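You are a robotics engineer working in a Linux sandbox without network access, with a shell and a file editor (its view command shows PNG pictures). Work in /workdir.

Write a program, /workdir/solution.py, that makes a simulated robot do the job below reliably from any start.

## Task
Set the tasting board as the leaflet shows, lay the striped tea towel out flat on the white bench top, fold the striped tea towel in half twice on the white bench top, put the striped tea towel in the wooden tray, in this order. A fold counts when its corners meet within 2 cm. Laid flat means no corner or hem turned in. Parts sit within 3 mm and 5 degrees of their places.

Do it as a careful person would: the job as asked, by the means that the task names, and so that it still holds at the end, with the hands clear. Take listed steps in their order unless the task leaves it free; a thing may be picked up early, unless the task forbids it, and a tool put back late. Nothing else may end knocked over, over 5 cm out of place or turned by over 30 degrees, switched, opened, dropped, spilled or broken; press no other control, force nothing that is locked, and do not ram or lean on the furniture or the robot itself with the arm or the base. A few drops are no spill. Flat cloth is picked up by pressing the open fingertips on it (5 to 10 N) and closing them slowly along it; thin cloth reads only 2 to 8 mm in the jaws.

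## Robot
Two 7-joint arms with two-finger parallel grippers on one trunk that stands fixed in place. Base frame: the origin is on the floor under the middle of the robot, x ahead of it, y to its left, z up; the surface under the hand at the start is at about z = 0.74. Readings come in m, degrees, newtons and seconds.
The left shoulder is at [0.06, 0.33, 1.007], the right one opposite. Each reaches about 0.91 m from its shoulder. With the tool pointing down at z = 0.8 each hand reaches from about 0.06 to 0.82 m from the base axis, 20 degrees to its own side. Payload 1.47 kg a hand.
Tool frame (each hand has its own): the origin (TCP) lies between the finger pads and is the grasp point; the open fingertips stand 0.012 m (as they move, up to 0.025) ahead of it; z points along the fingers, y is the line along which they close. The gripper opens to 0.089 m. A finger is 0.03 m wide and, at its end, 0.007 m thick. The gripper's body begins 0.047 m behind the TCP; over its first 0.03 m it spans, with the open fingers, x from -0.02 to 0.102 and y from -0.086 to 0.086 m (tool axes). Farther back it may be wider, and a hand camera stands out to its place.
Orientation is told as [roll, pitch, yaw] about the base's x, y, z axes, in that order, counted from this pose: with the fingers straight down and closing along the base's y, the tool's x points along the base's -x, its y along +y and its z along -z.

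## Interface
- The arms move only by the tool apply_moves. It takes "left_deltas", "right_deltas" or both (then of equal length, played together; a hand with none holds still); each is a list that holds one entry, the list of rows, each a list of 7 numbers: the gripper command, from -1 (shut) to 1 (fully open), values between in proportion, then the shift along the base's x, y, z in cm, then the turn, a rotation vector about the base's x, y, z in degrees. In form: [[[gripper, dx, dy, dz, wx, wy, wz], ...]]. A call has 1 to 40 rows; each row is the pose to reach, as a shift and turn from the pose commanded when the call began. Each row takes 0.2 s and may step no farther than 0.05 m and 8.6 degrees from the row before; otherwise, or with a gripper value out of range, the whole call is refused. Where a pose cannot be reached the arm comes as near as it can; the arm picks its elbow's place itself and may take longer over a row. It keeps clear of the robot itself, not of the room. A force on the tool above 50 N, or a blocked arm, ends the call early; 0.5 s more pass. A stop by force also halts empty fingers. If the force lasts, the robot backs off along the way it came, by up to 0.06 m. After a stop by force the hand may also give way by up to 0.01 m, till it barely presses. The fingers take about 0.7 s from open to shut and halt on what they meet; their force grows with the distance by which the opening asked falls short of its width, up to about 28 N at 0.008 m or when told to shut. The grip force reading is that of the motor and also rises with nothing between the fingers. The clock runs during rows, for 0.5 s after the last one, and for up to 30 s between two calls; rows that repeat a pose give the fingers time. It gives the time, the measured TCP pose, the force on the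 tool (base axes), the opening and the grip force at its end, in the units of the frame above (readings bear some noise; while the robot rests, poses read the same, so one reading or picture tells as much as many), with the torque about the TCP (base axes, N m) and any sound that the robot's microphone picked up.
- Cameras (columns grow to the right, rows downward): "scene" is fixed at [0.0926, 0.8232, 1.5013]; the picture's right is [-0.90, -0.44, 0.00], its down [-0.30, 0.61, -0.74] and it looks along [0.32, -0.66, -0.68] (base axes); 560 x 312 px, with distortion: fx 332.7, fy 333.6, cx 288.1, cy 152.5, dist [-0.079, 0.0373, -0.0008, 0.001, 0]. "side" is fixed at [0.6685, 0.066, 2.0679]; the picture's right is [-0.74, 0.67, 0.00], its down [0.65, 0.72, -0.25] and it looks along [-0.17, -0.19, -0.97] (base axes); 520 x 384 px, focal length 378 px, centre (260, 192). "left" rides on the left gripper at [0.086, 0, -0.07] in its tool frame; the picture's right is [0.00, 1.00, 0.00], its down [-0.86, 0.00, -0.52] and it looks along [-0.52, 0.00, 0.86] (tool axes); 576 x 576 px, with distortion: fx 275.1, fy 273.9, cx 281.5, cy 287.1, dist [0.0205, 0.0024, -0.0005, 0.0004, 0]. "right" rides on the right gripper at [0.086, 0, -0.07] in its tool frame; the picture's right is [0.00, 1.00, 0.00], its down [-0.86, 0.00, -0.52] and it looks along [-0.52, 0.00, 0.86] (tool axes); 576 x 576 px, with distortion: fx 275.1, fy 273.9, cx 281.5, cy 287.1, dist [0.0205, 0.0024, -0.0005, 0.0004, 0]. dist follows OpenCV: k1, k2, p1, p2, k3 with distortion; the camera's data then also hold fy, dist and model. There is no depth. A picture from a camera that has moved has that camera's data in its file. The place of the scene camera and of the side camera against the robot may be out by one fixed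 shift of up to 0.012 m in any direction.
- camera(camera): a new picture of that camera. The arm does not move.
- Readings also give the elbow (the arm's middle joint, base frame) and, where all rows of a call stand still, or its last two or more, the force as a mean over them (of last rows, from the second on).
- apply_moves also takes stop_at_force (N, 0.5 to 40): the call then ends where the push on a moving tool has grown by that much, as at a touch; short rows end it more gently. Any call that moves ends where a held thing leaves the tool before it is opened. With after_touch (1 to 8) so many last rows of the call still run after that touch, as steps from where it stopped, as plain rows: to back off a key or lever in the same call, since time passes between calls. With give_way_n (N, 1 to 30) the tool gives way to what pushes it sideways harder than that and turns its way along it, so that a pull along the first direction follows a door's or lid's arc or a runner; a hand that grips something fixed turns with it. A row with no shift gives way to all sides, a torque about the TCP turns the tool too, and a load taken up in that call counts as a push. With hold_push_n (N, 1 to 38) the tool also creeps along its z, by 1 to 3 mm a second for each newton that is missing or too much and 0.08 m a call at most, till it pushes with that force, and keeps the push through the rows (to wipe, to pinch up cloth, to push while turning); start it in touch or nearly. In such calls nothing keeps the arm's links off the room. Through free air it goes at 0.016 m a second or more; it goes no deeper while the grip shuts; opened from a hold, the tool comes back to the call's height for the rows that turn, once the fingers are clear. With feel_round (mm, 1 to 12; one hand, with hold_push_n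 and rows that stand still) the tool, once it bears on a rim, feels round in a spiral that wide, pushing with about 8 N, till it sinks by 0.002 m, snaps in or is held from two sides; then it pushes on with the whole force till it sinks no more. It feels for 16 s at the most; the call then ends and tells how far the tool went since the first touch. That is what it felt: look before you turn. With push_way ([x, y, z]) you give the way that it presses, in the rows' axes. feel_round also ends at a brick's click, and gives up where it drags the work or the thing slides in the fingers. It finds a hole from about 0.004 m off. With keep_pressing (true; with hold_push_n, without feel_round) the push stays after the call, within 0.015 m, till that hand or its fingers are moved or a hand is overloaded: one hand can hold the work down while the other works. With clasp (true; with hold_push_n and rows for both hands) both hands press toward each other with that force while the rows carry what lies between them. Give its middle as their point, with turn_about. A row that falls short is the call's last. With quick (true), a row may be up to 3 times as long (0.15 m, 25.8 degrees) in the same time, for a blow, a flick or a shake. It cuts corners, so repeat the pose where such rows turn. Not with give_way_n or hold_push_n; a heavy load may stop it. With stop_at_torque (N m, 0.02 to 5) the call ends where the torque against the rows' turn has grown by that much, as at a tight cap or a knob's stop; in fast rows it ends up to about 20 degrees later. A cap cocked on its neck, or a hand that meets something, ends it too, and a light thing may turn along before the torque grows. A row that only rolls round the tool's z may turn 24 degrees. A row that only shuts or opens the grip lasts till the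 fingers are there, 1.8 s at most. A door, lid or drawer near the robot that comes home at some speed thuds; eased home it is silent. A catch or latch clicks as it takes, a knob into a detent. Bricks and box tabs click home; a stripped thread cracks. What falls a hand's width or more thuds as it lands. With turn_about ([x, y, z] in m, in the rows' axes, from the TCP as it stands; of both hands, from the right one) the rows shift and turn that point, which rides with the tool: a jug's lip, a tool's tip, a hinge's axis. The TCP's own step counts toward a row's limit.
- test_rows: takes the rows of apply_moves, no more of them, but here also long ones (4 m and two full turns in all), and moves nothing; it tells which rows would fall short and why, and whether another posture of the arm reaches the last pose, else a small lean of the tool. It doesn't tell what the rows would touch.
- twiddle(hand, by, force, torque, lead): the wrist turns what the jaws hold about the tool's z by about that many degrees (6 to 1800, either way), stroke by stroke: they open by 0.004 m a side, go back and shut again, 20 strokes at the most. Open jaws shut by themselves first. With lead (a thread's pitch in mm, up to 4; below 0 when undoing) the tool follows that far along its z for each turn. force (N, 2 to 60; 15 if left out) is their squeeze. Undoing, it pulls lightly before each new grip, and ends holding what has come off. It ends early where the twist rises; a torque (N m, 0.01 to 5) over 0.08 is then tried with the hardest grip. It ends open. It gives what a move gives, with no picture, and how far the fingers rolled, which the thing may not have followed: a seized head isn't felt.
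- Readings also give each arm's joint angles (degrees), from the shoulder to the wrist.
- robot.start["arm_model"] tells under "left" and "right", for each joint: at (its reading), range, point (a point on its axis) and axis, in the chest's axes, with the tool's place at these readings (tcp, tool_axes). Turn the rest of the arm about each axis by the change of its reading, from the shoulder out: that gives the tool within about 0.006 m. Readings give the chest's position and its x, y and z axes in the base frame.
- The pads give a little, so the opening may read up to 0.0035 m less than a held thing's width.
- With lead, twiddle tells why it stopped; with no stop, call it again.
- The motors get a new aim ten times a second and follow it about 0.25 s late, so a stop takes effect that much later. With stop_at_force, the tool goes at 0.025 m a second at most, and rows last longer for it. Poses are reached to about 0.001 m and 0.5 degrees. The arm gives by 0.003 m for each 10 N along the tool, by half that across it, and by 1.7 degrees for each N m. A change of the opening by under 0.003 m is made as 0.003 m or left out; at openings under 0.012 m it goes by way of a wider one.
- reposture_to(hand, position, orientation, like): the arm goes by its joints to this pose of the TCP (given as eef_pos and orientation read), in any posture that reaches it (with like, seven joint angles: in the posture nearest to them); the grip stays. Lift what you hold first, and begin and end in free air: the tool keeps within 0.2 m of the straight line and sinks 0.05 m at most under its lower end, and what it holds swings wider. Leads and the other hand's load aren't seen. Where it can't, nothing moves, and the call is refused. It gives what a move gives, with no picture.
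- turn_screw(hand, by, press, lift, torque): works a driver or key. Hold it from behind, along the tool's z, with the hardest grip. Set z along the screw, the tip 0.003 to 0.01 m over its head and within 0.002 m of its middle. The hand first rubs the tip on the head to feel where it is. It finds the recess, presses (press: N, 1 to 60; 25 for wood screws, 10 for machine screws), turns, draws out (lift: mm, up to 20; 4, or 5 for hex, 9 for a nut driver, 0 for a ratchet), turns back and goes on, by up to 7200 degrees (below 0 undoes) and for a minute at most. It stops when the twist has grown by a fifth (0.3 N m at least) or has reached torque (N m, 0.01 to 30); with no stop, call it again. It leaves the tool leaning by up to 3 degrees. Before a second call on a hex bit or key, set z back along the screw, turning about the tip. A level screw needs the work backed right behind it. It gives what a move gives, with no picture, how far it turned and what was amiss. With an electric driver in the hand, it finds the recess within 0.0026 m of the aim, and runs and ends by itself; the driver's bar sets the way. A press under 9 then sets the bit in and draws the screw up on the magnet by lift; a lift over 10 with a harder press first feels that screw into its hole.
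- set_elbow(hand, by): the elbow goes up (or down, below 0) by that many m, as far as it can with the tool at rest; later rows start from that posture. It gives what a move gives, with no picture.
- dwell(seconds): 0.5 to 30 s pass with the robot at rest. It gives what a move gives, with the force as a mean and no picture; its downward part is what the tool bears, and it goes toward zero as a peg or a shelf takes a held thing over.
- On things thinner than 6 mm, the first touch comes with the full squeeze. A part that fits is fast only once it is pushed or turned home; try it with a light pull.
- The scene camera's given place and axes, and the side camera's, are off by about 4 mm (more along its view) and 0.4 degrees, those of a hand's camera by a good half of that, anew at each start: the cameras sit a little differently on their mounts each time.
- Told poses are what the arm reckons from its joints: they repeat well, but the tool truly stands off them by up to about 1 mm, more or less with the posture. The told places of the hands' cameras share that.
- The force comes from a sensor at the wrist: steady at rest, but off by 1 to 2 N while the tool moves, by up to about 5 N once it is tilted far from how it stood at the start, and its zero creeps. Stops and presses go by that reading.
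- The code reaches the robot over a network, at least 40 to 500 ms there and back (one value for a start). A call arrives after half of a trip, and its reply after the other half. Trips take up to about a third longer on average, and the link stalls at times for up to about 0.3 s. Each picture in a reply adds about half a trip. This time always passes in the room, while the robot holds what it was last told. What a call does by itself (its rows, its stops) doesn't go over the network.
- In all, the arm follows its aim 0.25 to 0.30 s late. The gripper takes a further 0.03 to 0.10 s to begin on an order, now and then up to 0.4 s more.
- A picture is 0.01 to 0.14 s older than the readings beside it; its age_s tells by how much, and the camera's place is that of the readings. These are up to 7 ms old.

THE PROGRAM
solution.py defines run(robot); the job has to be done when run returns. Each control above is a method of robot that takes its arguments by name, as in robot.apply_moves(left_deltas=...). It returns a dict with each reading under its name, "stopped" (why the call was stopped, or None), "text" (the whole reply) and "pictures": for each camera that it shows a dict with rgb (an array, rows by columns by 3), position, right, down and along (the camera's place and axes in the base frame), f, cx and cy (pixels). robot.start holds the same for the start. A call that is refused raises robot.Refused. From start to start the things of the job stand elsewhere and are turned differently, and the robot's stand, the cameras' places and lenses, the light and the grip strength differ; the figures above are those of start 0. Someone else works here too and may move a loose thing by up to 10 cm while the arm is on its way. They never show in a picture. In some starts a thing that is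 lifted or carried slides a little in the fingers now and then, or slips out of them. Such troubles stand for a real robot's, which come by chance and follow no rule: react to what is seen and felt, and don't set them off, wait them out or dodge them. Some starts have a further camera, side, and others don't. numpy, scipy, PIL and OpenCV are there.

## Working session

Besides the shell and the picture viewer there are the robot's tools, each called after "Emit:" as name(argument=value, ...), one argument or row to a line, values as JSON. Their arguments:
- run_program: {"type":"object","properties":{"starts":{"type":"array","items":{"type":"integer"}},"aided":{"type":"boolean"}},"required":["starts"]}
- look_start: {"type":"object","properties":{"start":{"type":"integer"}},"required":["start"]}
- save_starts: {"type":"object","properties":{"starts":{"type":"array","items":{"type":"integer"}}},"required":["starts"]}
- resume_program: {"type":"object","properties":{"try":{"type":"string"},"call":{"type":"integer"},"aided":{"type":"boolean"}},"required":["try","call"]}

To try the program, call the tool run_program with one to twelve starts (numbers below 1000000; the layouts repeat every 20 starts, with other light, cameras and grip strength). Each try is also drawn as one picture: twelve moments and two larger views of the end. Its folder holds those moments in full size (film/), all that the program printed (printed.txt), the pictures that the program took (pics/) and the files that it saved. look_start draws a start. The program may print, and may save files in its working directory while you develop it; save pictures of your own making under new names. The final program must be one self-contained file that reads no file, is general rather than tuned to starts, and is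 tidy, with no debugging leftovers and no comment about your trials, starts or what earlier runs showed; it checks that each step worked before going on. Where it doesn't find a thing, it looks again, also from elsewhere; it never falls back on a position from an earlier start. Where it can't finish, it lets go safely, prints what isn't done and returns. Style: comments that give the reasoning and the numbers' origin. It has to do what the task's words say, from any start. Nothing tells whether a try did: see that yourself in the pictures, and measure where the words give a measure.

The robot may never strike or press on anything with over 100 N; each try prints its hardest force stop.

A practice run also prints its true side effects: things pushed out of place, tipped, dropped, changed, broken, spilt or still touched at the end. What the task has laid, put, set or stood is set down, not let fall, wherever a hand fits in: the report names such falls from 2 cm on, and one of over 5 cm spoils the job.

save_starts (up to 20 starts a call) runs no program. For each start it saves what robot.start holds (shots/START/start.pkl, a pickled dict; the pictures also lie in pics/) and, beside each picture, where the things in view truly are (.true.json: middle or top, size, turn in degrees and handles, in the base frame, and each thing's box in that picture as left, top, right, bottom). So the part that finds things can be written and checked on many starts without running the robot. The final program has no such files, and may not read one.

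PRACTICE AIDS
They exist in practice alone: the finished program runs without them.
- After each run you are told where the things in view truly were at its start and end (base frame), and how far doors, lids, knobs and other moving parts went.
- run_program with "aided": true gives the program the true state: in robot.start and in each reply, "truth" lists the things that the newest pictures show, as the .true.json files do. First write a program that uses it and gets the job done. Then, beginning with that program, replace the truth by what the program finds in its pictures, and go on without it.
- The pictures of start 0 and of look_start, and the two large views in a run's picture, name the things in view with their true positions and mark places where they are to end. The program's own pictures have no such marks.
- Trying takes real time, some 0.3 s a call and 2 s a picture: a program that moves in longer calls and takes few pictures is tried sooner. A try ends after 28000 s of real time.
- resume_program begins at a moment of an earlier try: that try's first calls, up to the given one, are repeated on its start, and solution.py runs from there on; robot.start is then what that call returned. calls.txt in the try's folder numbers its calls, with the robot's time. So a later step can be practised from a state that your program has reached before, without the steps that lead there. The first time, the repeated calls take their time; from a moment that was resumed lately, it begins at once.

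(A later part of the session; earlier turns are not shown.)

```bash
cd /workdir && cat src/50_towel_see.py; cat dev/f2.py dev/mock.py dev/draw.py dev/dbg.py
```

```text
# ---------------------------------------------------------------------------- seeing the towel

# The towel, measured lying flat: the stripes run along its length; each edge band is blue.
TOWEL_LENGTH, TOWEL_WIDTH = 0.395, 0.294
STRIPE_PERIOD, WHITE_STRIPE, EDGE_BANDS = 0.038, 0.0125, (0.026, 0.016)


def is_blue(colour):
    """Lit folds still have twice as much blue as red; the bluest shadows have 1.3 times."""
    return (colour[..., 2] > 1.6 * colour[..., 0]) & (colour[..., 2] > 0.25)


def stripe_edge(plan, xy, way):
    """The place, moved along this way onto the edge of a stripe if one is within 6 mm."""
    steps = np.arange(-0.006, 0.0061, 0.001)
    spots = xy + np.outer(steps, way)[:, None] + np.outer(np.arange(-0.01, 0.011, 0.002), left_of(way))
    change = np.diff(is_blue(plan.sample(plan.colour, spots)).mean(1))
    return xy + way * (change @ (steps[1:] - 0.0005) / change.sum() if abs(change.sum()) > 0.7 else 0.0)


class Tip:
    """A point that sticks out of the towel's outline.

    match is near 1 where the stripes round it are those of a corner lying open; side and
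    hem are then the ways in which the long edge and the short one run from it.
    """

    def __init__(self, xy, inward, match, side=None, hem=None):
        self.xy, self.inward, self.match, self.side, self.hem = xy, inward, match, side, hem
        self.is_open = match > 0.75

    def ends_hem_at(self, xy, least):
        """Whether this corner's short hem runs to that place, and is at least so long."""
        return least < dist(self.xy, xy) < 0.31 and self.hem @ unit(xy - self.xy) > 0.9


class TowelView:
    """The towel's blue stripes and outline in a plan of the bench."""

    def __init__(self, plan):
        self.plan = plan
        blue = plan.opened(is_blue(plan.colour) & plan.seen, 0.003)
        blobs = plan.outlines(plan.closed(blue, 0.031))   # bridges the white stripes
        self.found = bool(blobs) and area_of(blobs[0]) > 0.002
        if self.found:
            self.outline = blobs[0]
            self.mask = plan.filled(self.outline)
            self.blue = blue & self.mask
            self.area = area_of(self.outline)
            self.centre = plan.xy[self.mask].mean(0)
            self.whole = plan.shows_all(self.outline)

    def rectangle(self):
        """The rectangle that most of the outline lies on; its yaw is that of its shorter side."""
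        def block(p):
            return Block(p[:2], BENCH_Z, p[2:4], np.degrees(p[4]))

        first = Block.round_outline(self.outline, BENCH_Z)
        fit = least_squares(lambda p: block(p).beside(self.outline) / 0.0015,
                            [*first.xy, *(first.size - 0.002), np.radians(first.yaw)],
                            x_scale=0.002, loss="cauchy")
        return block(fit.x)

    def quadrangle(self):
        """Where lines along the four sides meet: near right, far right, far left, near left."""
        shape = self.rectangle()
        corners = np.array(sorted(shape.corners, key=lambda c: heading(c - shape.xy)))
        sides = []
        for start, end in zip(corners, np.roll(corners, -1, 0)):
            way = unit(end - start)
            along, aside = ((self.outline - start) @ np.column_stack([way, left_of(way)])).T
            near = (abs(aside) < 0.015) & (along > 0.02) & (along < dist(start, end) - 0.02)
            # White stripes end at a hem unseen, which dents it: the outer part is what counts.
            fit = np.zeros(2)
            for _ in range(2):
                if near.any() and np.ptp(along[near]) > 0.08:
                    fit = np.polyfit(along[near], aside[near], 1)
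                near &= aside < np.polyval(fit, along) + 0.0005
            normal = left_of(way) - fit[0] * way
            sides.append((normal, normal @ start + fit[1]))
        return np.array([np.linalg.solve([a[0], b[0]], [a[1], b[1]])
                         for a, b in zip(sides[-1:] + sides, sides)])

    @property
    def is_spread(self):
        """Whether the towel lies mostly open, with its length along x."""
        return self.area > 0.8 * TOWEL_LENGTH * TOWEL_WIDTH and abs(self.rectangle().axes[1, 0]) > 0.85

    def drawn_in(self):
        """How far the corners of the spread towel fall short, then its sides, then its size."""
        corners = self.quadrangle()
        ends = np.roll(corners, -1, 0)
        sides = self.gap_to(np.linspace(corners, ends, 9)[1:-1].reshape(-1, 2))
        size = np.linalg.norm(ends - corners, axis=1).reshape(2, 2).mean(0)
        return np.array([*self.gap_to(corners), sides.max(), *((TOWEL_LENGTH, TOWEL_WIDTH) - size)])

    def gap_to(self, places):
        """How far each place is from the outline."""
        return np.linalg.norm(self.outline - np.asarray(places)[:, None], axis=2).min(1)

    def tips(self):
        """The outline's convex points, each tried against the pattern of a corner."""
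        line, reach = self.outline, int(0.024 / self.plan.cell)
        chord = (np.roll(line, reach, 0) + np.roll(line, -reach, 0)) / 2
        jut = np.linalg.norm(chord - line, axis=1) * self.plan.sample(self.mask, chord)
        tips = []
        for i in np.argsort(-jut):
            if jut[i] < 0.0075:
                break
            if all(dist(line[i], t.xy) > 0.022 for t in tips):
                tips.append(self._as_corner(line[i], unit(chord[i] - line[i])))
        return tips

    def _as_corner(self, xy, inward):
        # A patch of 45 by 62 mm from the corner on takes in the edge band, the first white
        # stripe and part of the next blue one; a 10 mm margin round it has to be bare bench.
        u, v = (a.ravel() for a in np.meshgrid(np.arange(-0.0085, 0.045, 0.003),
                                               np.arange(-0.0085, 0.062, 0.003)))
        shifts = np.stack(np.meshgrid(*[np.arange(-0.004, 0.0041, 0.002)] * 2), -1).reshape(-1, 2)
        best = Tip(xy, inward, 0.0)
        for band in EDGE_BANDS:
            inside = (u > 0) & (v > 0)
            stripe = inside & ((v < band) | ((v - band) % STRIPE_PERIOD > WHITE_STRIPE))
            parts = (stripe, inside & ~stripe, (u < 0) & (v > 0), v < 0)
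            for side in (1, -1):
                for turn in np.arange(-28.0, 29.0, 4.0):
                    along = direction(heading(inward) - 45 * side + turn)
                    across = side * left_of(along)
                    patch = np.outer(u, along) + np.outer(v, across)
                    right = self.plan.sample(self.blue, xy + shifts[:, None] + patch) == stripe
                    score = np.prod([right[:, part].mean(1) for part in parts], axis=0)
                    k = np.argmax(score)
                    if score[k] > best.match:
                        best = Tip(xy + shifts[k], unit(along + across), score[k], along, across)
        return best if best.match > 0.5 else Tip(xy, inward, best.match)
def run(robot):
    S=Spy(robot); A=Arms(S); B=Bench(A)
    PAR.update(tmax=720,taut=1.2)
    try:
        B.survey(); BoardSetter(B).run(); save_bench(B)
        W=TowelSpreader(B); log('TOWEL call',S.n,'origin',W.origin)
        F=TowelFolder(W)
        v=W.spread_out(); log('FLAT',A.reply['clock'],'call',S.n)
        F.fold_first(F.square_up(F.calibrate(v.centre)))
        v=W.look(); report(W,v,'f1')
        way=F.fold_second(v)
        v=W.look(); report(W,v,'f2'); closeup(W,v,'c1')
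        B.find_tray(B.look_at('right',B.tray.xy,1.08,180)); log('tray',B.tray.xy,B.tray.yaw,B.tray.size)
        F.carry(v.rectangle(),way)
        v=W.see('right',B.tray.xy,1.05); dlook(W,v); report(W,v,'tray'); closeup(W,v,'c2')
    except Exception as e:
        import traceback; log(traceback.format_exc())
import sys,traceback; sys.path.insert(0,'/workdir/dev')
from ld import *
G={'log':lambda *a:None,'dlook':lambda *a:None,'dwhich':lambda *a:None,'near':lambda *a:None,'dhang':lambda *a:None,'dcorners':lambda *a:None,'wide':lambda *a:None,'snap':lambda *a:None,'big':lambda *a:None,'tsum':lambda *a:'','frame':lambda *a:(lambda *b:None),'PAR':dict(rounds=2,tmax=700,flat=0.011,taut=1.2,pull=1.5,ups=(0.004,0.003),ov=0.009,gap3=0.07,inside=0.035,roll=6,push3=5,high=0.1,push=12,strip=0.04,over=0.0,strip3=0.038)}
load_src(G); globals().update({k:v for k,v in G.items() if k[0]!='_'})
class Mock:
    def __init__(s,pics,rng):
        s.pics,s.rng=pics,rng; s.A=None; s.n=0
        s.P={'left':Pose((0.5,0.2),0.85,130),'right':Pose((0.43,-0.42),1.08,270)}; s.start=s.rep(None)
    def rep(s,stopped):
        r={'stopped':stopped,'text':'','clock':0}
        for h,p in s.P.items():
            r[h+'_eef_pos']=list(p.pos); r[h+'_orientation']=list(p.rot.as_euler('xyz',degrees=True)); r[h+'_force']=[0,0,0]; r[h+'_ft_torque']=[0,0,0]
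            r[h+'_finger_gap']=p.gap if p.gap>0 else s.rng.choice([0.0025,0.0],p=[1,0] if len(sys.argv)>3 else [.985,.015]); r[h+'_joint angles']=[0]*6+[(p.yaw-mid_yaw(h,p.xy))*(1 if h=='left' else -1)]
        return r
    def camera(s,camera): return {'pictures':{camera:s.pics[s.rng.integers(len(s.pics))]}}
    def apply_moves(s,**kw):
        s.n+=1; k=-1; stopped=None
        for h in s.paths:
            R=np.array([[0]*7]+kw[h+'_deltas'][0]); rot=Rotation.from_rotvec(R[:,4:],degrees=True)
            if np.linalg.norm(np.diff(R[:,1:4],axis=0),axis=1).max()>5 or np.degrees((rot[1:]*rot[:-1].inv()).magnitude().max())>8.6: raise RuntimeError('refused')
        if 'stop_at_force' in kw and len(s.paths)==2:
            want=s.rng.choice([0.26,0.26,0.35,0.46]); sp=[dist(a.xy,b.xy) for a,b in zip(*s.paths.values())]; k=int(np.argmin(np.abs(np.array(sp)-want))); stopped='f'
        for h,p in s.paths.items():
            s.P[h]=p[k]
            for q in p[:k if k>0 else None]:
                if abs(q.yaw-mid_yaw(h,q.xy))>172: s.warn('yaw '+h)
                if stretch(h,q)>0.645: s.warn('far '+h)
                if stretch(h,q)<0.11: s.warn('near '+h)
            c=[b.clearance(np.vstack([hand_points(q) for q in p])) for b in s.B.blocks()]
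            if min(c)<0.004 and not (np.argmin(c)==0 and 'carry' in [x.name for x in traceback.extract_stack()]): s.warn('hit '+h+str(np.argmin(c))+(' %.3f '%min(c)+str(np.round(s.B.edge,2)) if np.argmin(c) else ''))
        return s.rep(stopped)
    def warn(s,w):
        f=[x.name for x in traceback.extract_stack() if x.filename=='<string>']; W[(w,'/'.join(f[0:5]))]=W.get((w,'/'.join(f[0:5])),0)+1
W={}; SEEN=set()
def make(run,rng,pics):
    M=Mock(pics,rng); A=Arms(M); B=Bench(A); M.B=B
    rows=A._rows
    def spy(paths): M.paths=paths; return rows(paths)
    A._rows=spy
    tray,board,B.edge,leaf,parts,A.mount=pickle.load(open(run+'/bench.pkl','rb'))
    blk=lambda d:Block(d['xy'],d['top'],d['size'],d['yaw'],d['radius'])
    B.tray,B.board,B.leaflet=blk(tray),blk(board),[blk(d) for d in leaf]
    B.parts=[Part({k.name:k for k in (CUP,LID,BOWL)}[n],xy,z) for n,xy,z in parts]
    return B
def hemlay(B):
    W=TowelSpreader(B); W.hands.park('left'); W.see('right',W.lane); W.grips={}
    for fl in (0.,180.):
        W.hands.park('right'); assert W.take('left',Tip(W.origin+(0.05,0.33),direction(-45),0.9,direction(0) if fl else direction(-90),direction(-90) if fl else direction(0)),None); W.hands.park('right')
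        W.trail('left') if 0 else None
        assert W.take('right',Tip(W.origin+(0.3,0.05),direction(135),0.3),direction(135))
        line=W.lift(Line.through(W.arms.pose,{h:g.flip for h,g in W.grips.items()})).but(span=0.44); W.hands.follow([line.holding(HANG_Z)])
        W.lay(line,0.16,[(0.33,0.26),(0.25,0.2),(0.06,0.035)]); W.let_go('right'); W.see('right',W.origin+(0.2,0.17))
        assert W.take('right',Tip(W.origin+(0.28,0.23),direction(180),0.9,direction(233),direction(143)),None)
        line=W.lift(Line.through(W.arms.pose,{h:g.hem_flip for h,g in W.grips.items()})).but(span=0.23)
        W.lay_away(line) if PAR['first']=='away' else (W.lay(line,W.middle,[(0.43, 0.385), (0.32, 0.325), (0.03, 0.04), (-0.035, 0.02)]),W.hands.release(HANDS))
        W.bench.rise(HANDS); W.hands.park('left'); W.see('right',W.lane); W.grips={}
def folds(B):
    W=TowelSpreader(B); F=TowelFolder(W); W.hands.park('left'); W.see('right',W.lane)
    C=np.array(sorted(Block(W.lane,0,(0.395,0.294)).corners,key=lambda c:heading(c-W.lane)))
    W.draw_on(type('V',(),{'rectangle':lambda s:Block(W.lane-(0.04,0),0,(0.294,0.31),90)})()); W.bench.rise(HANDS); W.hands.park('left'); W.see('right',W.lane)
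    W.look=lambda:(W.bench.rise(HANDS),W.hands.park('left'),W.see('right',W.lane),type('V',(),{'quadrangle':lambda s:C+[(0.01,0),(0,0),(0,0),(0,0)]})())[-1]; F.square_up(C+[(0,0),(0,0),(0,0),(0.01,0)]); F.hem_edge=lambda hem,out:hem
    F.fold_first(C); W.bench.rise(HANDS); W.hands.park('left'); W.see('right',W.lane)
    o=W.origin; c=o+(max(0.19,0.485-o[0]),max(0.19,-0.25-o[1]))+B.arms.robot.rng.uniform(-.012,.012,2); once=Block(c,0,(0.197,0.294),60+B.arms.robot.rng.uniform(-3,3))
    edge=lambda b:np.linspace(b.corners,np.roll(b.corners,1,0),15).reshape(-1,2)
    real=G['TowelView']; G['TowelView']=lambda p:type('V',(),{'rectangle':lambda s:once})(); G['stripe_edge']=lambda p,xy,w:xy
    try: way=F.fold_second(type('V',(),{'plan':type('P',(),{'pic':B.arms.picture('right')}),'centre':c}))
    finally: G['TowelView']=real
    W.bench.rise(HANDS); W.hands.park('left'); W.see('right',W.lane)
    twice=Block(o+(max(0.127,0.44-o[0]),0.226)-0.073*way,0,(0.143,0.197),-30)
    print(np.round(o,2),'once: board %.3f tray %.3f'%(B.board.beside(edge(once)).min(),B.tray.beside(edge(once)).min()),'swept %.3f'%B.board.beside(edge(once)+0.04*direction(60)).min(),'twice: %.3f'%B.board.beside(edge(twice)).min())
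    F.carry(twice,way)
if __name__=='__main__':
  for run in sorted(glob.glob('runs/'+sys.argv[1]+'*'))[::-1]:
    k=int(run.split('start')[1])%20
    if not os.path.exists(run+'/bench.pkl') or k in SEEN: continue
    SEEN.add(k); print(k,end=' ')
    pics=[p for n,c,p,d in load_run(run) if c=='right'][1:]
    for seed in range(int(sys.argv[2])):
        B=make(run,np.random.default_rng(seed),pics)
        try: eval(sys.argv[3] if len(sys.argv)>3 else 'TowelSpreader(B).spread_out()')
        except Failed as e:
            if 'lie flat' not in str(e): print(run,seed,e,'/'.join(x.name for x in traceback.extract_tb(e.__traceback__)[1:]))
        except Exception: print(run,seed,traceback.format_exc()[-900:])
  for k,v in W.items(): print(k,v)
def draw_view(V,tips=(),C=None,extra=(),txt=''):
    P=V.plan; o=np.clip(P.colour*190,0,255).astype(np.uint8)[...,::-1].copy(); o[~P.seen]//=2
    o=np.ascontiguousarray(o[::-1,::-1]); H,W=o.shape[:2]
    px=lambda q:(int(W-1-(q[1]-P.low[1])/P.cell),int(H-1-(q[0]-P.low[0])/P.cell))
    for t in tips:
        cv2.line(o,px(t.xy),px(t.xy+0.015*t.inward),(0,255,0),2); cv2.putText(o,f'{100*t.match:.0f}',px(t.xy-0.022*t.inward+[-.006,.012]),0,0.6,(0,110,0) if not t.is_open else (200,0,200),2)
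    if C is not None:
        for k,c in enumerate(C): cv2.circle(o,px(c),4,(0,0,255),-1); cv2.putText(o,str(k),px(c),0,0.7,(0,0,255),2)
    for q in extra: cv2.circle(o,px(q),10,(255,255,255),2)
    o=o[130:-130,70:-70].copy(); cv2.putText(o,txt,(3,o.shape[0]-8),0,0.8,(0,0,255),2)
    return o
def tw(W):
    t=truth({'truth':W.arms.robot.truth},'striped tea towel'); return t[0] if t else None
def tsum(W):
    t=tw(W)
    if not t: return ''
    C=np.array(t['own_corners']); S=[dist(C[i,:2],C[j,:2]) for i,j in ((0,1),(2,3),(1,2),(3,0),(0,2),(1,3))]
    return f"open {t['lies_open']} top {t['top_z']} d{[int(round(1e3*x)) for x in S]} z{[int(round(1e3*z-740)) for z in C[:,2]]}".replace(', ',' ')
_K=[0]
def dlook(W,V):
    if not V.found: return log("LOOK nothing")
    _K[0]+=1; t=tw(W)
    cv2.imwrite(f'o{_K[0]:02d}.jpg',draw_view(V,V.tips() if V.found and V.area<0.1 else (),t and t['own_corners'],txt=str(t and t['lies_open'])))
    log('LOOK',_K[0],'call',W.arms.robot.n,tsum(W),'area',V.area,'' if V.whole else 'NOT WHOLE')
def dwhich(W,*spots):
    t=tw(W)
    if t:
        C=np.array(t['own_corners'])[:,:2]
        log('   is',*[f'c{np.argmin(np.linalg.norm(C-s,axis=1))}@{1e3*np.linalg.norm(C-s,axis=1).min():.0f}' for s in spots])
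def dcorners(W,corners):
    t=tw(W)
    if t:
        C=np.array(t['own_corners'])[:,:2]
        log('   corner errors',*[tuple(int(round(1e3*v)) for v in c-C[np.argmin(np.linalg.norm(C-c,axis=1))]) for c in corners])
def dhang(W):
    t=tw(W)
    if t:
        C=np.array(t['own_corners']); m=C.mean(0)
        log('   corners',np.round(m,3),*[str(tuple(int(round(1e3*v)) for v in c-m)).replace(' ','') for c in C])
def save_bench(B):
    _pickle.dump((B.tray.__dict__,B.board.__dict__,B.edge,[b.__dict__ for b in B.leaflet],[(p.kind.name,p.xy,p.foot_z) for p in B.parts],B.arms.mount),open('bench.pkl','wb'))
def load_bench(B,data):
    import base64
    tray,board,B.edge,leaf,parts,B.arms.mount=_pickle.loads(base64.b64decode(data))
    blk=lambda d:Block(d['xy'],d['top'],d['size'],d['yaw'],d['radius'])
    B.tray,B.board,B.leaflet=blk(tray),blk(board),[blk(d) for d in leaf]
    B.parts=[Part({k.name:k for k in (CUP,LID,BOWL)}[n],xy,z) for n,xy,z in parts]
PAR={}
def snap(A,name,hs=('right',)):
    for h in hs:
        p=A.picture(h); cv2.imwrite(f'z{name}{h[0]}.jpg',p['rgb'][200:480,130:440,::-1])
def report(W,v,name):
    t=tw(W); C=np.array(t['own_corners']) if t else np.zeros((4,3))
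    D=lambda i,j:int(round(1e3*dist(C[i],C[j])))
    log('RES',name,'pairs',D(0,3),D(1,2),'all',max(D(i,j) for i in range(4) for j in range(4)),'fit',np.round(1e3*v.rectangle().size),'box',np.round(1e3*Block.round_outline(v.outline,0).size)); dhang(W)
def big(A,name,hand='left'):
    p=A.picture(hand); cv2.imwrite(f'z{name}{hand[0]}.jpg',cv2.resize(p['rgb'][270:420,170:400,::-1],None,fx=2,fy=2,interpolation=cv2.INTER_CUBIC))
def frame(W,o,u,v):
    R=np.array([[*u,0],[*v,0],[0,0,1]]).T
    def rel(name):
        t=tw(W)
        if not t: return
        C=np.array(t['own_corners']); c=np.append(C[:,:2].mean(0) if o is None else o,0.74)
        log('LOOK',name,*[str(tuple(int(round(x)) for x in 1e3*(q-c)@R)).replace(' ','') for q in C])
    return rel

def wide(A,name,hand='left'):
    p=A.picture(hand); cv2.imwrite(f'z{name}{hand[0]}.jpg',cv2.resize(p['rgb'][190:420,130:440,::-1],None,fx=1.6,fy=1.6,interpolation=cv2.INTER_CUBIC))
def closeup(W,v,name):
    c=max(v.rectangle().corners,key=lambda c:c[0]-0.3*c[1]*(name=='c2'))
    W.bench.travel({'right':Pose(c+(-0.03,0),0.83,180)},rest=2); p=W.arms.picture('right'); cv2.imwrite(f'z{name}.jpg',p['rgb'][100:420,130:440,::-1])

# ---------------- development only ----------------
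import time as _time, pickle as _pickle
_T0=_time.time(); _LOG=[]; _N=[0]
def log(*a):
    with open('log.txt','a') as f: f.write(' '.join(np.array2string(x,precision=4,suppress_small=True) if isinstance(x,np.ndarray) else (f'{x:.4g}' if isinstance(x,float) else str(x)) for x in a)+'\n')
def truth(r,name): return [t for t in (r.get('truth') or []) if t['name']==name]
class Spy:
    def __init__(s,robot):
        s.r=robot; s.start=robot.start; s.Refused=robot.Refused; s.n=0; s.truth=robot.start.get('truth')
        if 'left_eef_pos' not in s.start: s.start={**s.start,**s.dwell(seconds=0.5)}
    def __getattr__(s,name):
        f=getattr(s.r,name)
        def g(**kw):
            r=f(**kw); s.n+=1
            if r.get('truth'): s.truth=r['truth']
            if name=='camera':
                c=kw['camera']; p=r['pictures'][c]
                _pickle.dump({'pic':{k:v for k,v in p.items() if k!='rgb'},'truth':r.get('truth'),'r':{k:v for k,v in r.items() if k not in('pictures','truth','text')}},open(f'c{s.n:03d}_{c}.pkl','wb'))
                log(f'  #{s.n} camera {c}')
            elif name=='test_rows':
                if 'fall short' in r['text']: log(f'  #{s.n} test',r['text'][:260])
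            else:
                hs=[h for h in HANDS if h+'_deltas' in kw] or ([kw['hand']] if 'hand' in kw else [])
                extra=[l for l in r['text'].split('\n') if not l.startswith(('clock','left_','right_','chest','left joints','right joints'))]
                o={k:v for k,v in kw.items() if 'deltas' not in k}
                t=truth(r,'striped tea towel')
                log(f"  #{s.n} {r['clock']:.1f}s/{_time.time()-_T0:.0f} {name[:5]}",o or '',*[f"{h[0]} n{len(kw.get(h+'_deltas',[[]])[0])} {r[h+'_eef_pos']} {r[h+'_orientation']} F{r.get(h+'_mean force') or r[h+'_force']} g{r[h+'_finger_gap']}/{r[h+'_gripper_force']} J{[int(j) for j in r[h+'_joint angles']]}" for h in hs],*[e[:230] for e in extra], ('\n        T '+str(t[0]['own_corners'])+' '+str(t[0]['lies_open'])+' '+str(t[0]['top_z'])) if t and globals().get('LOGT') else '')
            return r
        return g
TN={'brewing cup':'brewing cup','lid':'china lid','bowl':'tasting bowl'}
def near(A,kind,xy):
    T=[t for t in A.robot.truth or [] if t['name']==TN[kind.name]]
    if T:
        t=min(T,key=lambda t:dist(t['centre'][:2],xy)); log('      true',np.array(t['centre'][:2])-xy,'foot',t['foot_top_z'][0],'tilt',t['tilt'])
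def tlog(S):
    for t in S.truth or []:
        if t['name'] in('tasting board','brewing cup','china lid','tasting bowl'): log('   true',t['name'],t['centre'],t.get('yaw'),t.get('tilt'),t.get('foot_top_z'))
```

```bash
cd /workdir && cat src/10_motion.py src/30_room.py
```

```text
from collections import namedtuple

import numpy as np
import cv2
from scipy.optimize import least_squares
from scipy.spatial.transform import Rotation

HANDS = ("left", "right")
SHOULDER = {"left": np.array([0.06, 0.33]), "right": np.array([0.06, -0.33])}
TOOL_DOWN = np.diag([-1.0, 1.0, -1.0])   # tool axes (columns) at orientation 0, 0, 0
FULL_GAP = 0.089
NEAREST, FARTHEST = 0.14, 0.618          # stretch() with the elbow well inside its limits
AROUND = np.array([(np.cos(a), np.sin(a)) for a in np.radians(range(0, 360, 5))])


class Failed(Exception):
    """A step that could not be done, even after its retries."""


def unit(v):
    v = np.asarray(v, float)
    return v / max(np.linalg.norm(v), 1e-9)


def heading(v):
    return np.degrees(np.arctan2(v[1], v[0]))


def direction(degrees):
    return np.array([np.cos(np.radians(degrees)), np.sin(np.radians(degrees))])


def left_of(v):
    return np.array([-v[1], v[0]])


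def wrap(degrees):
    return (degrees + 180.0) % 360.0 - 180.0


def dist(a, b):
    return float(np.linalg.norm(np.asarray(a, float) - b))


class Pose:
    """A hand's place, yaw, lean and opening.

    The yaw is not wrapped, so that it also says which way round the wrist turns. The lean is
    a level vector: the way in which the fingertips swing out of the vertical, in degrees.
    """

    def __init__(self, xy, z, yaw, lean=(0.0, 0.0), gap=FULL_GAP):
        self.xy = np.array(xy[:2], float)
        self.z, self.yaw, self.gap = float(z), float(yaw), float(gap)
        self.lean = np.array(lean, float)

    def but(self, **changes):
        fields = dict(xy=self.xy, z=self.z, yaw=self.yaw, lean=self.lean, gap=self.gap)
        return Pose(**{**fields, **changes})

    def toward(self, other, t):
        return Pose(*(a + t * (b - a) for a, b in zip(self._fields(), other._fields())))

    def _fields(self):
        return self.xy, self.z, self.yaw, self.lean, self.gap

    @property
    def pos(self):
        return np.array([*self.xy, self.z])

    @property
    def rot(self):
        tilt = Rotation.from_rotvec([self.lean[1], -self.lean[0], 0.0], degrees=True)
        return tilt * Rotation.from_euler("z", self.yaw, degrees=True)

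    @property
    def axes(self):
        return self.rot.as_matrix() @ TOOL_DOWN


def mid_yaw(hand, xy):
    """The yaw at which the last joint is mid-range: the camera side faces away from the shoulder."""
    return 180.0 + heading(np.asarray(xy[:2]) - SHOULDER[hand])


def wind(hand, xy, yaw):
    """The same yaw, wound so that the last joint has it within its range."""
    return mid_yaw(hand, xy) + wrap(yaw - mid_yaw(hand, xy))


def hand_balls(hand, pose):
    """Balls (x, y, z, radius) that cover a hand, its wrist and the near part of its forearm."""
    jaw = pose.gap / 2
    # In tool axes, from the gripper's data and from side views of one hand by the other.
    balls = [(0.093, 0, -0.085, 0.022), (0.06, 0, -0.11, 0.014),      # camera and stalk
             (-0.04, 0, -0.105, 0.026),                               # box on the back
             (0, 0, -0.18, 0.045), (0, 0, -0.25, 0.055)]              # wrist
    for side in (1, -1):
        balls += [(0, side * (jaw + 0.005), 0.003, 0.018), (0, side * (jaw + 0.012), -0.035, 0.02),
                  (0, side * (jaw + 0.027), -0.07, 0.018),            # finger and knuckle
                  (0, side * 0.028, -0.076, 0.03), (0, side * 0.018, -0.13, 0.04)]   # body
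    balls = np.array(balls)
    balls[:, :3] = pose.pos + balls[:, :3] @ pose.axes.T
    # The forearm comes from the shoulder's side and passes the wrist on its right.
    back = np.append(unit(SHOULDER[hand] - balls[4, :2]), 0.0)
    right, up = np.append(left_of(back), 0.0), np.array([0.0, 0.0, 1.0])
    arm = [balls[4, :3] + b * back + r * right + u * up
           for b, r, u in ((0.076, 0, 0), (0.076, 0.05, 0), (0.16, 0.04, 0.04), (0.24, 0, 0.07))]
    return np.vstack([balls, np.column_stack([arm, np.full(len(arm), 0.052)])])


def room_between(left, right):
    """The narrowest gap between the two hands at these poses."""
    a, b = hand_balls("left", left), hand_balls("right", right)
    return (np.linalg.norm(a[:, None, :3] - b[:, :3], axis=2) - a[:, None, 3] - b[:, 3]).min()


def stretch(hand, pose):
    """How far the wrist's bend is from the shoulder; 0.645 m at most for a straight arm."""
    wrist = pose.pos - 0.247 * pose.axes[:, 2]
    return np.linalg.norm(wrist - np.append(SHOULDER[hand], 1.007)) - 0.076


def hand_points(pose):
    """Points on those parts of a hand that come nearest to things on the bench."""
    jaw, tip = pose.gap / 2, fingertip(pose.gap)
    finger = ((0.0, tip), (0.007, tip), (0.012, 0.0), (0.02, -0.02), (0.03, -0.035), (0.042, -0.047))
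    points = [(x, side * (jaw + out), z) for out, z in finger
              for x in (-0.015, 0.0, 0.015) for side in (1, -1)]
    points += [(x, y, -0.06) for x in (-0.03, 0.03, 0.06, 0.085, 0.11) for y in (-0.025, 0.0, 0.025)]
    points += [(x, y, z) for x, y in 0.065 * AROUND[::6] for z in (-0.085, -0.2)]
    return pose.pos + np.array(points) @ pose.axes.T


def fingertip(gap):
    """How far the fingertips stand ahead of the TCP: 12 mm when open, 25 mm when near shut."""
    return np.interp(gap, (0.03, 0.05, 0.07, FULL_GAP), (0.025, 0.024, 0.02, 0.012))


def in_reach(hand, pose, way=None):
    """The pose, leaned as little as will bring its wrist within the arm's range."""
    outward = unit(pose.xy - SHOULDER[hand])
    way = outward if way is None else np.asarray(way, float)
    if stretch(hand, pose) < NEAREST:
        way = -outward
    for degrees in range(0, 71, 2):
        leaned = pose.but(lean=pose.lean + degrees * way)
        if NEAREST <= stretch(hand, leaned) <= FARTHEST:
            break
    return leaned


class Arms:
    """Absolute moves on top of the robot's relative rows."""

    def __init__(self, robot):
        self.robot = robot
        self.reply = robot.start
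        self.mount = {h: np.zeros(6) for h in HANDS}
        self.pose = {h: self.measured(h) for h in HANDS}

    def measured(self, hand):
        pos = self.reply[hand + "_eef_pos"]
        rot = Rotation.from_euler("xyz", self.reply[hand + "_orientation"], degrees=True)
        fingers = rot.apply([0.0, 0.0, -1.0])
        lean = unit(fingers[:2]) * np.degrees(np.arccos(np.clip(-fingers[2], -1, 1)))
        yaw = (Pose(pos, 0, 0, lean).rot.inv() * rot).as_euler("xyz", degrees=True)[2]
        # The last joint's reading tells the winding; the two arms count it in mirrored senses.
        joint = self.reply[hand + "_joint angles"][6] * (1 if hand == "left" else -1)
        near = mid_yaw(hand, pos) + joint
        return Pose(pos, pos[2], near + wrap(yaw - near), lean, self.gap(hand))

    def gap(self, hand):
        return self.reply[hand + "_finger_gap"]

    def force(self, hand):
        return np.array(self.reply.get(hand + "_mean force") or self.reply[hand + "_force"])

    def _rows(self, paths):
        args = {}
        for hand, path in paths.items():
            start, rows, last = self.pose[hand], [], np.zeros(3)
            for pose in path:
                turn = (pose.rot * start.rot.inv()).as_rotvec(degrees=True)
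                other = turn - 360.0 * unit(turn)   # the same turn, told the long way round
                last = turn if dist(turn, last) <= dist(other, last) else other
                grip = np.clip(2 * pose.gap / FULL_GAP - 1, -1, 1)
                rows.append([float(v) for v in (grip, *(100 * (pose.pos - start.pos)), *last)])
            args[hand + "_deltas"] = [rows]
        return args

    def play(self, paths, **options):
        """Plays one pose a row for each hand. True if every hand got to its last pose."""
        count = len(next(iter(paths.values())))
        for first in range(0, count, 40):
            part = {h: p[first:first + 40] for h, p in paths.items()}
            self.reply = self.robot.apply_moves(**self._rows(part), **options)
            arrived = self.reply["stopped"] is None
            for hand, path in part.items():
                want, got = path[-1], self.measured(hand)
                # The hand trails its aim by up to 3 mm as a call ends; more means that the
                # robot has dropped the aim, and its rows then count from where the hand is.
                off = (dist(want.pos, got.pos) > 0.005
                       or (want.rot * got.rot.inv()).magnitude() > np.radians(3))
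                if off or self.reply["stopped"] or "hold_push_n" in options:
                    want = got.but(gap=want.gap)
                self.pose[hand] = want
                arrived = arrived and not off
            if not arrived:
                return False
        return True

    def trace(self, ways, step=0.04, turn=8.0, rest=0):
        """Rows through each hand's waypoints, the hands in step, easing in and out."""
        ways = {h: [self.pose[h]] + (w if isinstance(w, list) else [w]) for h, w in ways.items()}
        legs = len(next(iter(ways.values()))) - 1
        cost = [max(max(dist(w[i].pos, w[i + 1].pos) / step,
                        (abs(w[i].yaw - w[i + 1].yaw) + dist(w[i].lean, w[i + 1].lean)) / turn,
                        1e-3) for w in ways.values()) for i in range(legs)]
        marks = np.concatenate([[0.0], np.cumsum(cost)])
        count = int(np.ceil(marks[-1])) + (1 if marks[-1] > 0.5 else 0)
        speed = np.ones(count)
        speed[[0, -1]] = 0.5
        stations = np.interp(np.cumsum(speed) / speed.sum() * marks[-1], marks, range(legs + 1))
        paths = {}
        for hand, w in ways.items():
            legs_at = np.minimum(stations.astype(int), legs - 1)
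            path = [w[i].toward(w[i + 1], s - i).but(gap=w[i + 1].gap)
                    for i, s in zip(legs_at, stations)]
            paths[hand] = path + [path[-1]] * rest
        return paths

    def move(self, ways, step=0.045, turn=8.0, rest=0, **options):
        """Follows the waypoints, unless that would bring the two hands together."""
        paths = self.trace(ways, step, turn, rest)
        count = len(next(iter(paths.values())))
        poses = {h: paths.get(h, [self.pose[h]] * count) for h in HANDS}
        room = min(map(room_between, poses["left"], poses["right"]))
        if room < min(-0.005, room_between(self.pose["left"], self.pose["right"]) - 0.002):
            raise Failed("the hands would meet")
        return self.play(paths, **options)

    def settle(self, poses):
        """Brings hands in free air to within 0.3 mm of these poses' heights.

        After a press, the robot's aim lies a few millimetres beyond the pose that it told.
        """
        for _ in range(3):
            self.move(poses, rest=2)
            self.pose.update({h: self.pose[h].but(z=self.measured(h).z) for h in poses})
            if all(abs(self.pose[h].z - p.z) < 0.0003 for h, p in poses.items()):
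                break

    def grip(self, gaps):
        """Moves the fingers alone; such a row lasts till they are there."""
        self.play({h: [self.pose[h].but(gap=gap)] * 2 for h, gap in gaps.items()})

    def elbow_is_out(self, hand):
        """With the elbow swung far out, the first joint meets its stop on inward reaches."""
        return abs(self.reply[hand + "_joint angles"][2]) > 40

    def repose(self, hand, joints):
        """Keeps the hand's pose, in the posture nearest to these joint angles."""
        try:
            self.reply = self.robot.reposture_to(hand=hand, position=self.reply[hand + "_eef_pos"],
                                                 orientation=self.reply[hand + "_orientation"], like=joints)
        except self.robot.Refused:
            return   # nothing has moved, and the present posture mostly serves too
        self.pose[hand] = self.measured(hand)

    def picture(self, hand):
        pic = self.robot.camera(camera=hand)["pictures"][hand]
        pic = {**pic, **{k: np.array(pic[k], float) for k in ("position", "right", "down", "along")}}
        return {**remounted(pic, self.mount[hand]), "gap": self.gap(hand)}


# ---------------------------------------------------------------------------- the bench

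BENCH_Z = 0.74
CLEAR_Z = 0.87                     # a TCP this high has its fingers above the lidded cup
CAMERA_OUT, CAMERA_UP = 0.086, 0.07
# Sizes as the hand cameras measure them.
BOARD_SIDE, BOARD_Z = 0.149, BENCH_Z + 0.018
TRAY_SIZE, TRAY_FLOOR_Z, TRAY_RIM_Z, TRAY_WALL = (0.225, 0.28), BENCH_Z + 0.005, BENCH_Z + 0.025, 0.008


class Block:
    """An upright obstacle: a rectangle, grown by a radius, up to a height."""

    def __init__(self, xy, top, size=(0.0, 0.0), yaw=0.0, radius=0.0):
        self.xy, self.size = np.array(xy, float), np.array(size, float)
        self.top, self.yaw, self.radius = top, yaw, radius

    @classmethod
    def round_outline(cls, outline, top):
        """The smallest block round an outline; its yaw is that of its shorter side."""
        xy, size, yaw = cv2.minAreaRect((1000 * outline).astype(np.float32))
        yaw += 90.0 if size[0] > size[1] else 0.0
        return cls(np.array(xy) / 1000, top, np.sort(size) / 1000, (yaw + 90.0) % 180.0 - 90.0)

    @property
    def axes(self):
        return np.array([direction(self.yaw), direction(self.yaw + 90.0)])

    @property
    def corners(self):
        return self.xy + (np.array([(-1, -1), (1, -1), (1, 1), (-1, 1)]) * self.size / 2) @ self.axes

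    def beside(self, xy):
        """Level distance of places from the block; below zero inside it."""
        out = np.abs((np.asarray(xy)[..., :2] - self.xy) @ self.axes.T) - self.size / 2
        return (np.linalg.norm(np.maximum(out, 0), axis=-1) + np.minimum(out.max(-1), 0)
                - self.radius)

    def clearance(self, points):
        return np.maximum(self.beside(points), points[..., 2] - self.top).min()


def dark_wood(plan):
    red, _, blue = np.moveaxis(plan.colour, -1, 0)
    return plan.opened((red < 0.62) & (blue < 0.42) & (red > 1.15 * blue) & plan.seen, 0.004)


def find_board(pic):
    plan = Plan(pic, BOARD_Z, cell=0.0015)
    for outline in plan.outlines(dark_wood(plan))[:4]:
        block = Block.round_outline(outline, BOARD_Z)
        # A slanting view adds up to 18 mm of the board's side to its top.
        if (np.abs(block.size - BOARD_SIDE - 0.006) < 0.014).all() and plan.shows_all(outline):
            return block
    return None


def find_tray(pic):
    """The tray, and whether all of it shows."""
    plan = Plan(pic, TRAY_RIM_Z, cell=0.0015)
    red, green, blue = np.moveaxis(plan.colour, -1, 0)
    wood = plan.opened((red > 1.6 * blue) & (green > 1.3 * blue) & (red > 0.3) & plan.seen, 0.005)
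    for outline in plan.outlines(plan.closed(wood, 0.01))[:4]:
        block = Block.round_outline(cv2.convexHull(outline.astype(np.float32))[:, 0], TRAY_RIM_Z)
        if plan.shows_all(outline):
            if (np.abs(block.size - TRAY_SIZE) < 0.02).all():
                return block, True
        elif area_of(outline) > 0.015 and (block.size < np.add(TRAY_SIZE, 0.03)).all():
            return block, False
    return None, False


def find_front_edge(pic, tray):
    """The x of the bench's front edge: the first long colour step from the tray toward the robot."""
    near = tray.corners[:, 0].min()
    plan = Plan(pic, BENCH_Z, (near - 0.09, tray.xy[1] + 0.55), (0.09, 0.35), cell=0.002)
    step = np.abs(np.log(plan.colour[3:] / plan.colour[:-3])).sum(2)
    seen = plan.seen[3:] & plan.seen[:-3]
    steps = np.array([np.median(s[ok]) if ok.sum() > 100 else 0.0 for s, ok in zip(step, seen)])
    clear = np.flatnonzero(steps > 0.25)   # the edge makes 0.4 or more, a row of parts up to 0.15
    return plan.xy[clear[-1], 0, 0] + 0.001 if len(clear) else None


def find_leaflet(pic, board):
    """The leaning card behind the board as three steps, told by its prints of the board."""
    plan = Plan(pic, BENCH_Z, board.xy + (0.28, 0.0), (0.17, 0.3), cell=0.002)
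    prints = [o for o in plan.outlines(dark_wood(plan))
              if 0.001 < area_of(o) < 0.03 and board.beside(o).min() > 0.02]
    if not prints:
        return None
    # The card has a blank margin round its prints, is 0.42 wide, 0.265 high and 0.19 deep.
    front, right = np.vstack(prints).min(0) - (0.035, 0.04)
    return [Block((front + back + 0.15, right + 0.25), BENCH_Z + up, (0.3, 0.5))
            for back, up in ((0.0, 0.06), (0.04, 0.13), (0.09, 0.27))]


# ---------------------------------------------------------------------------- round things

# edge: radius of the sharpest circle in a picture, at height rim over the thing's foot;
# outward: whether the picture gets brighter (or, if green, greener) outward across it.
Kind = namedtuple("Kind", "name edge rim outward green height")
CUP = Kind("brewing cup", 0.0254, 0.056, 1, False, 0.056)
CUP_MOUTH = Kind("cup's mouth", 0.029, 0.055, -1, False, 0.056)   # its outer edge, over dark wood
LID = Kind("lid", 0.0295, 0.009, -1, False, 0.029)
BOWL = Kind("bowl", 0.0248, 0.038, 1, True, 0.038)
LARGE_RECESS = Kind("large recess", 0.025, 0.0, 1, False, 0.0)
SMALL_RECESS = Kind("small recess", 0.0171, 0.0, 1, False, 0.0)


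def channel(colour, green):
    if green:
        return 3 * np.log(colour[..., 1] / np.sqrt(colour[..., 0] * colour[..., 2]))
    return np.log(colour.sum(-1))


def pixel_size(pic, xy, z):
    return dist(pic["position"], (*xy, z)) / pic["f"]


def fit_ring(pic, kind, xy, z):
    """Middle and radius of the kind's edge near xy, and the share of the circle that fits."""
    steps = np.arange(-0.004, 0.0041, 0.00025)
    radius, scatter = kind.edge, max(0.0004, 0.0001 + 0.35 * pixel_size(pic, xy, z))
    for _ in range(3):
        places = xy + AROUND[:, None] * (radius + steps)[:, None]
        uv = project(pic, np.dstack([places, np.full(places.shape[:2], z)]))
        uv = np.nan_to_num(uv, nan=-9.0).astype(np.float32)
        profiles = channel(cv2.remap(balanced(pic), uv[..., 0], uv[..., 1], cv2.INTER_LINEAR,
                                     borderMode=cv2.BORDER_REPLICATE), kind.green)
        slope = kind.outward * cv2.GaussianBlur(np.gradient(profiles, axis=1), (9, 3), 1.5)
        weight = np.maximum(slope - 0.6 * slope.max(1, keepdims=True), 0) + 1e-9
        out = weight @ steps / weight.sum(1)
        clear = slope.max(1) > 0.004
        if clear.sum() < 18:
            return xy, radius, 0.0
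        design = np.column_stack([AROUND, np.ones(len(AROUND))])[clear]
        fit = least_squares(lambda p: (design @ p - out[clear]) / scatter, np.zeros(3),
                            x_scale=0.001, loss="cauchy")
        xy, radius = xy + fit.x[:2], radius + fit.x[2]
    return xy, radius, np.sum(np.abs(fit.fun) < 2.0) / len(AROUND)


def looks_like(plan, kind, xy):
    """Tells the kinds apart by their colours on circles inside and outside the edge."""
    def colour(out):
        return np.median(plan.sample(plan.colour, xy + AROUND * (kind.edge + out)), 0)

    inside, outside = colour(-0.004), colour(0.0015)
    if kind is BOWL:      # a green rim
        return channel(outside, True) > 0.15 and inside.mean() > 0.25
    if kind is CUP:       # a white rim round a shaded hollow
        return channel(outside, True) < 0.1 and 0.2 < inside.mean() < 0.87 * outside.mean() > 0.5
    if kind is LID:       # a white disc with no hollow
        return colour(-0.009).mean() > max(0.6, 0.8 * colour(-0.002).mean(), 1.06 * colour(0.003).mean())
    if kind is CUP_MOUTH:
        return inside.mean() > outside.mean()
    return inside.mean() < 0.88 * outside.mean() < 0.55 and outside[0] > 1.1 * outside[2]   # wood


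def find_rings(pic, kind, foot_z, centre=None, reach=0.45):
    """The middles of all things of this kind that stand at foot_z, the clearest first."""
    plan = Plan(pic, foot_z + kind.rim, centre, reach)
    image = cv2.GaussianBlur(channel(plan.colour, kind.green), (0, 0), 0.8)
    gx, gy = np.gradient(image)
    # Only the way of each slope counts, once it is clearly above the grain (2 % a mm).
    scale = kind.outward * plan.seen / (np.hypot(gx, gy) + 0.02)
    half = int(kind.edge / plan.cell) + 3
    kx, ky = np.mgrid[-half:half + 1, -half:half + 1].astype(np.float32)
    band = np.exp(-0.5 * (np.hypot(kx, ky) - kind.edge / plan.cell) ** 2 / 0.5)
    band /= band.sum() * kind.edge / plan.cell
    score = (cv2.filter2D((gx * scale).astype(np.float32), -1, kx * band)
             + cv2.filter2D((gy * scale).astype(np.float32), -1, ky * band))
    peaks = (score > 0.3) & (score == cv2.dilate(score, np.ones((31, 31), np.uint8)))
    # Chance marks make up two thirds of a circle at most; less will do where one is expected.
    expected = reach < 0.06
    found, enough = [], 0.5 if expected else 0.67
    for xy in plan.xy[peaks][np.argsort(-score[peaks])][:10]:
        xy, radius, share = fit_ring(pic, kind, xy, plan.z)
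        # Blur draws an edge in by up to a pixel, a colour edge by up to two.
        slack = 0.0006 + (2.0 if kind.green else 0.8) * pixel_size(pic, xy, plan.z)
        if (share > enough and abs(radius - kind.edge) < slack
                and (expected and share > 0.8 or looks_like(plan, kind, xy))
                and all(dist(xy, other) > 0.02 for other in found)):
            found.append(xy)
    return found


# A bowl on its side rests on its foot and its belly.
TIPPED_DEGREES, TIPPED_RIM_Z = 60.0, BENCH_Z + 0.0325


def green_patches(pic):
    plan = Plan(pic, BENCH_Z + 0.025, cell=0.0015)
    green = plan.opened((channel(plan.colour, True) > 0.2) & plan.seen, 0.01)
    return [o.mean(0) for o in plan.outlines(green) if area_of(o) > 0.0006]


def find_tipped_bowl(pic, patch):
    """The middle of the rim of a bowl on its side, and the level way in which it opens."""
    fits = []
    for way in AROUND[::2]:
        # Turning the camera about the supposed rim makes that rim a level ring.
        rim = np.append(patch + 0.018 * way, TIPPED_RIM_Z)
        turn = Rotation.from_rotvec([*(-TIPPED_DEGREES * left_of(way)), 0.0], degrees=True)
        eye = turn.apply(pic["position"] - rim)
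        if unit(eye)[2] > 0.5:
            turned = {**pic, "position": rim + eye, "balanced": balanced(pic),
                      **{k: turn.apply(pic[k]) for k in ("right", "down", "along")}}
            for xy in find_rings(turned, BOWL, rim[2] - BOWL.rim, rim[:2], 0.05)[:1]:
                sight = turn.inv().apply(np.append(xy, rim[2]) - turned["position"])
                xy_true = (pic["position"] + sight * (rim - pic["position"])[2] / sight[2])[:2]
                fits.append((fit_ring(turned, BOWL, xy, rim[2])[2], xy_true, way))
    share, xy, way = max(fits, key=lambda f: f[0], default=(0.0, None, None))
    return (xy, way) if share > 0.7 else None
```

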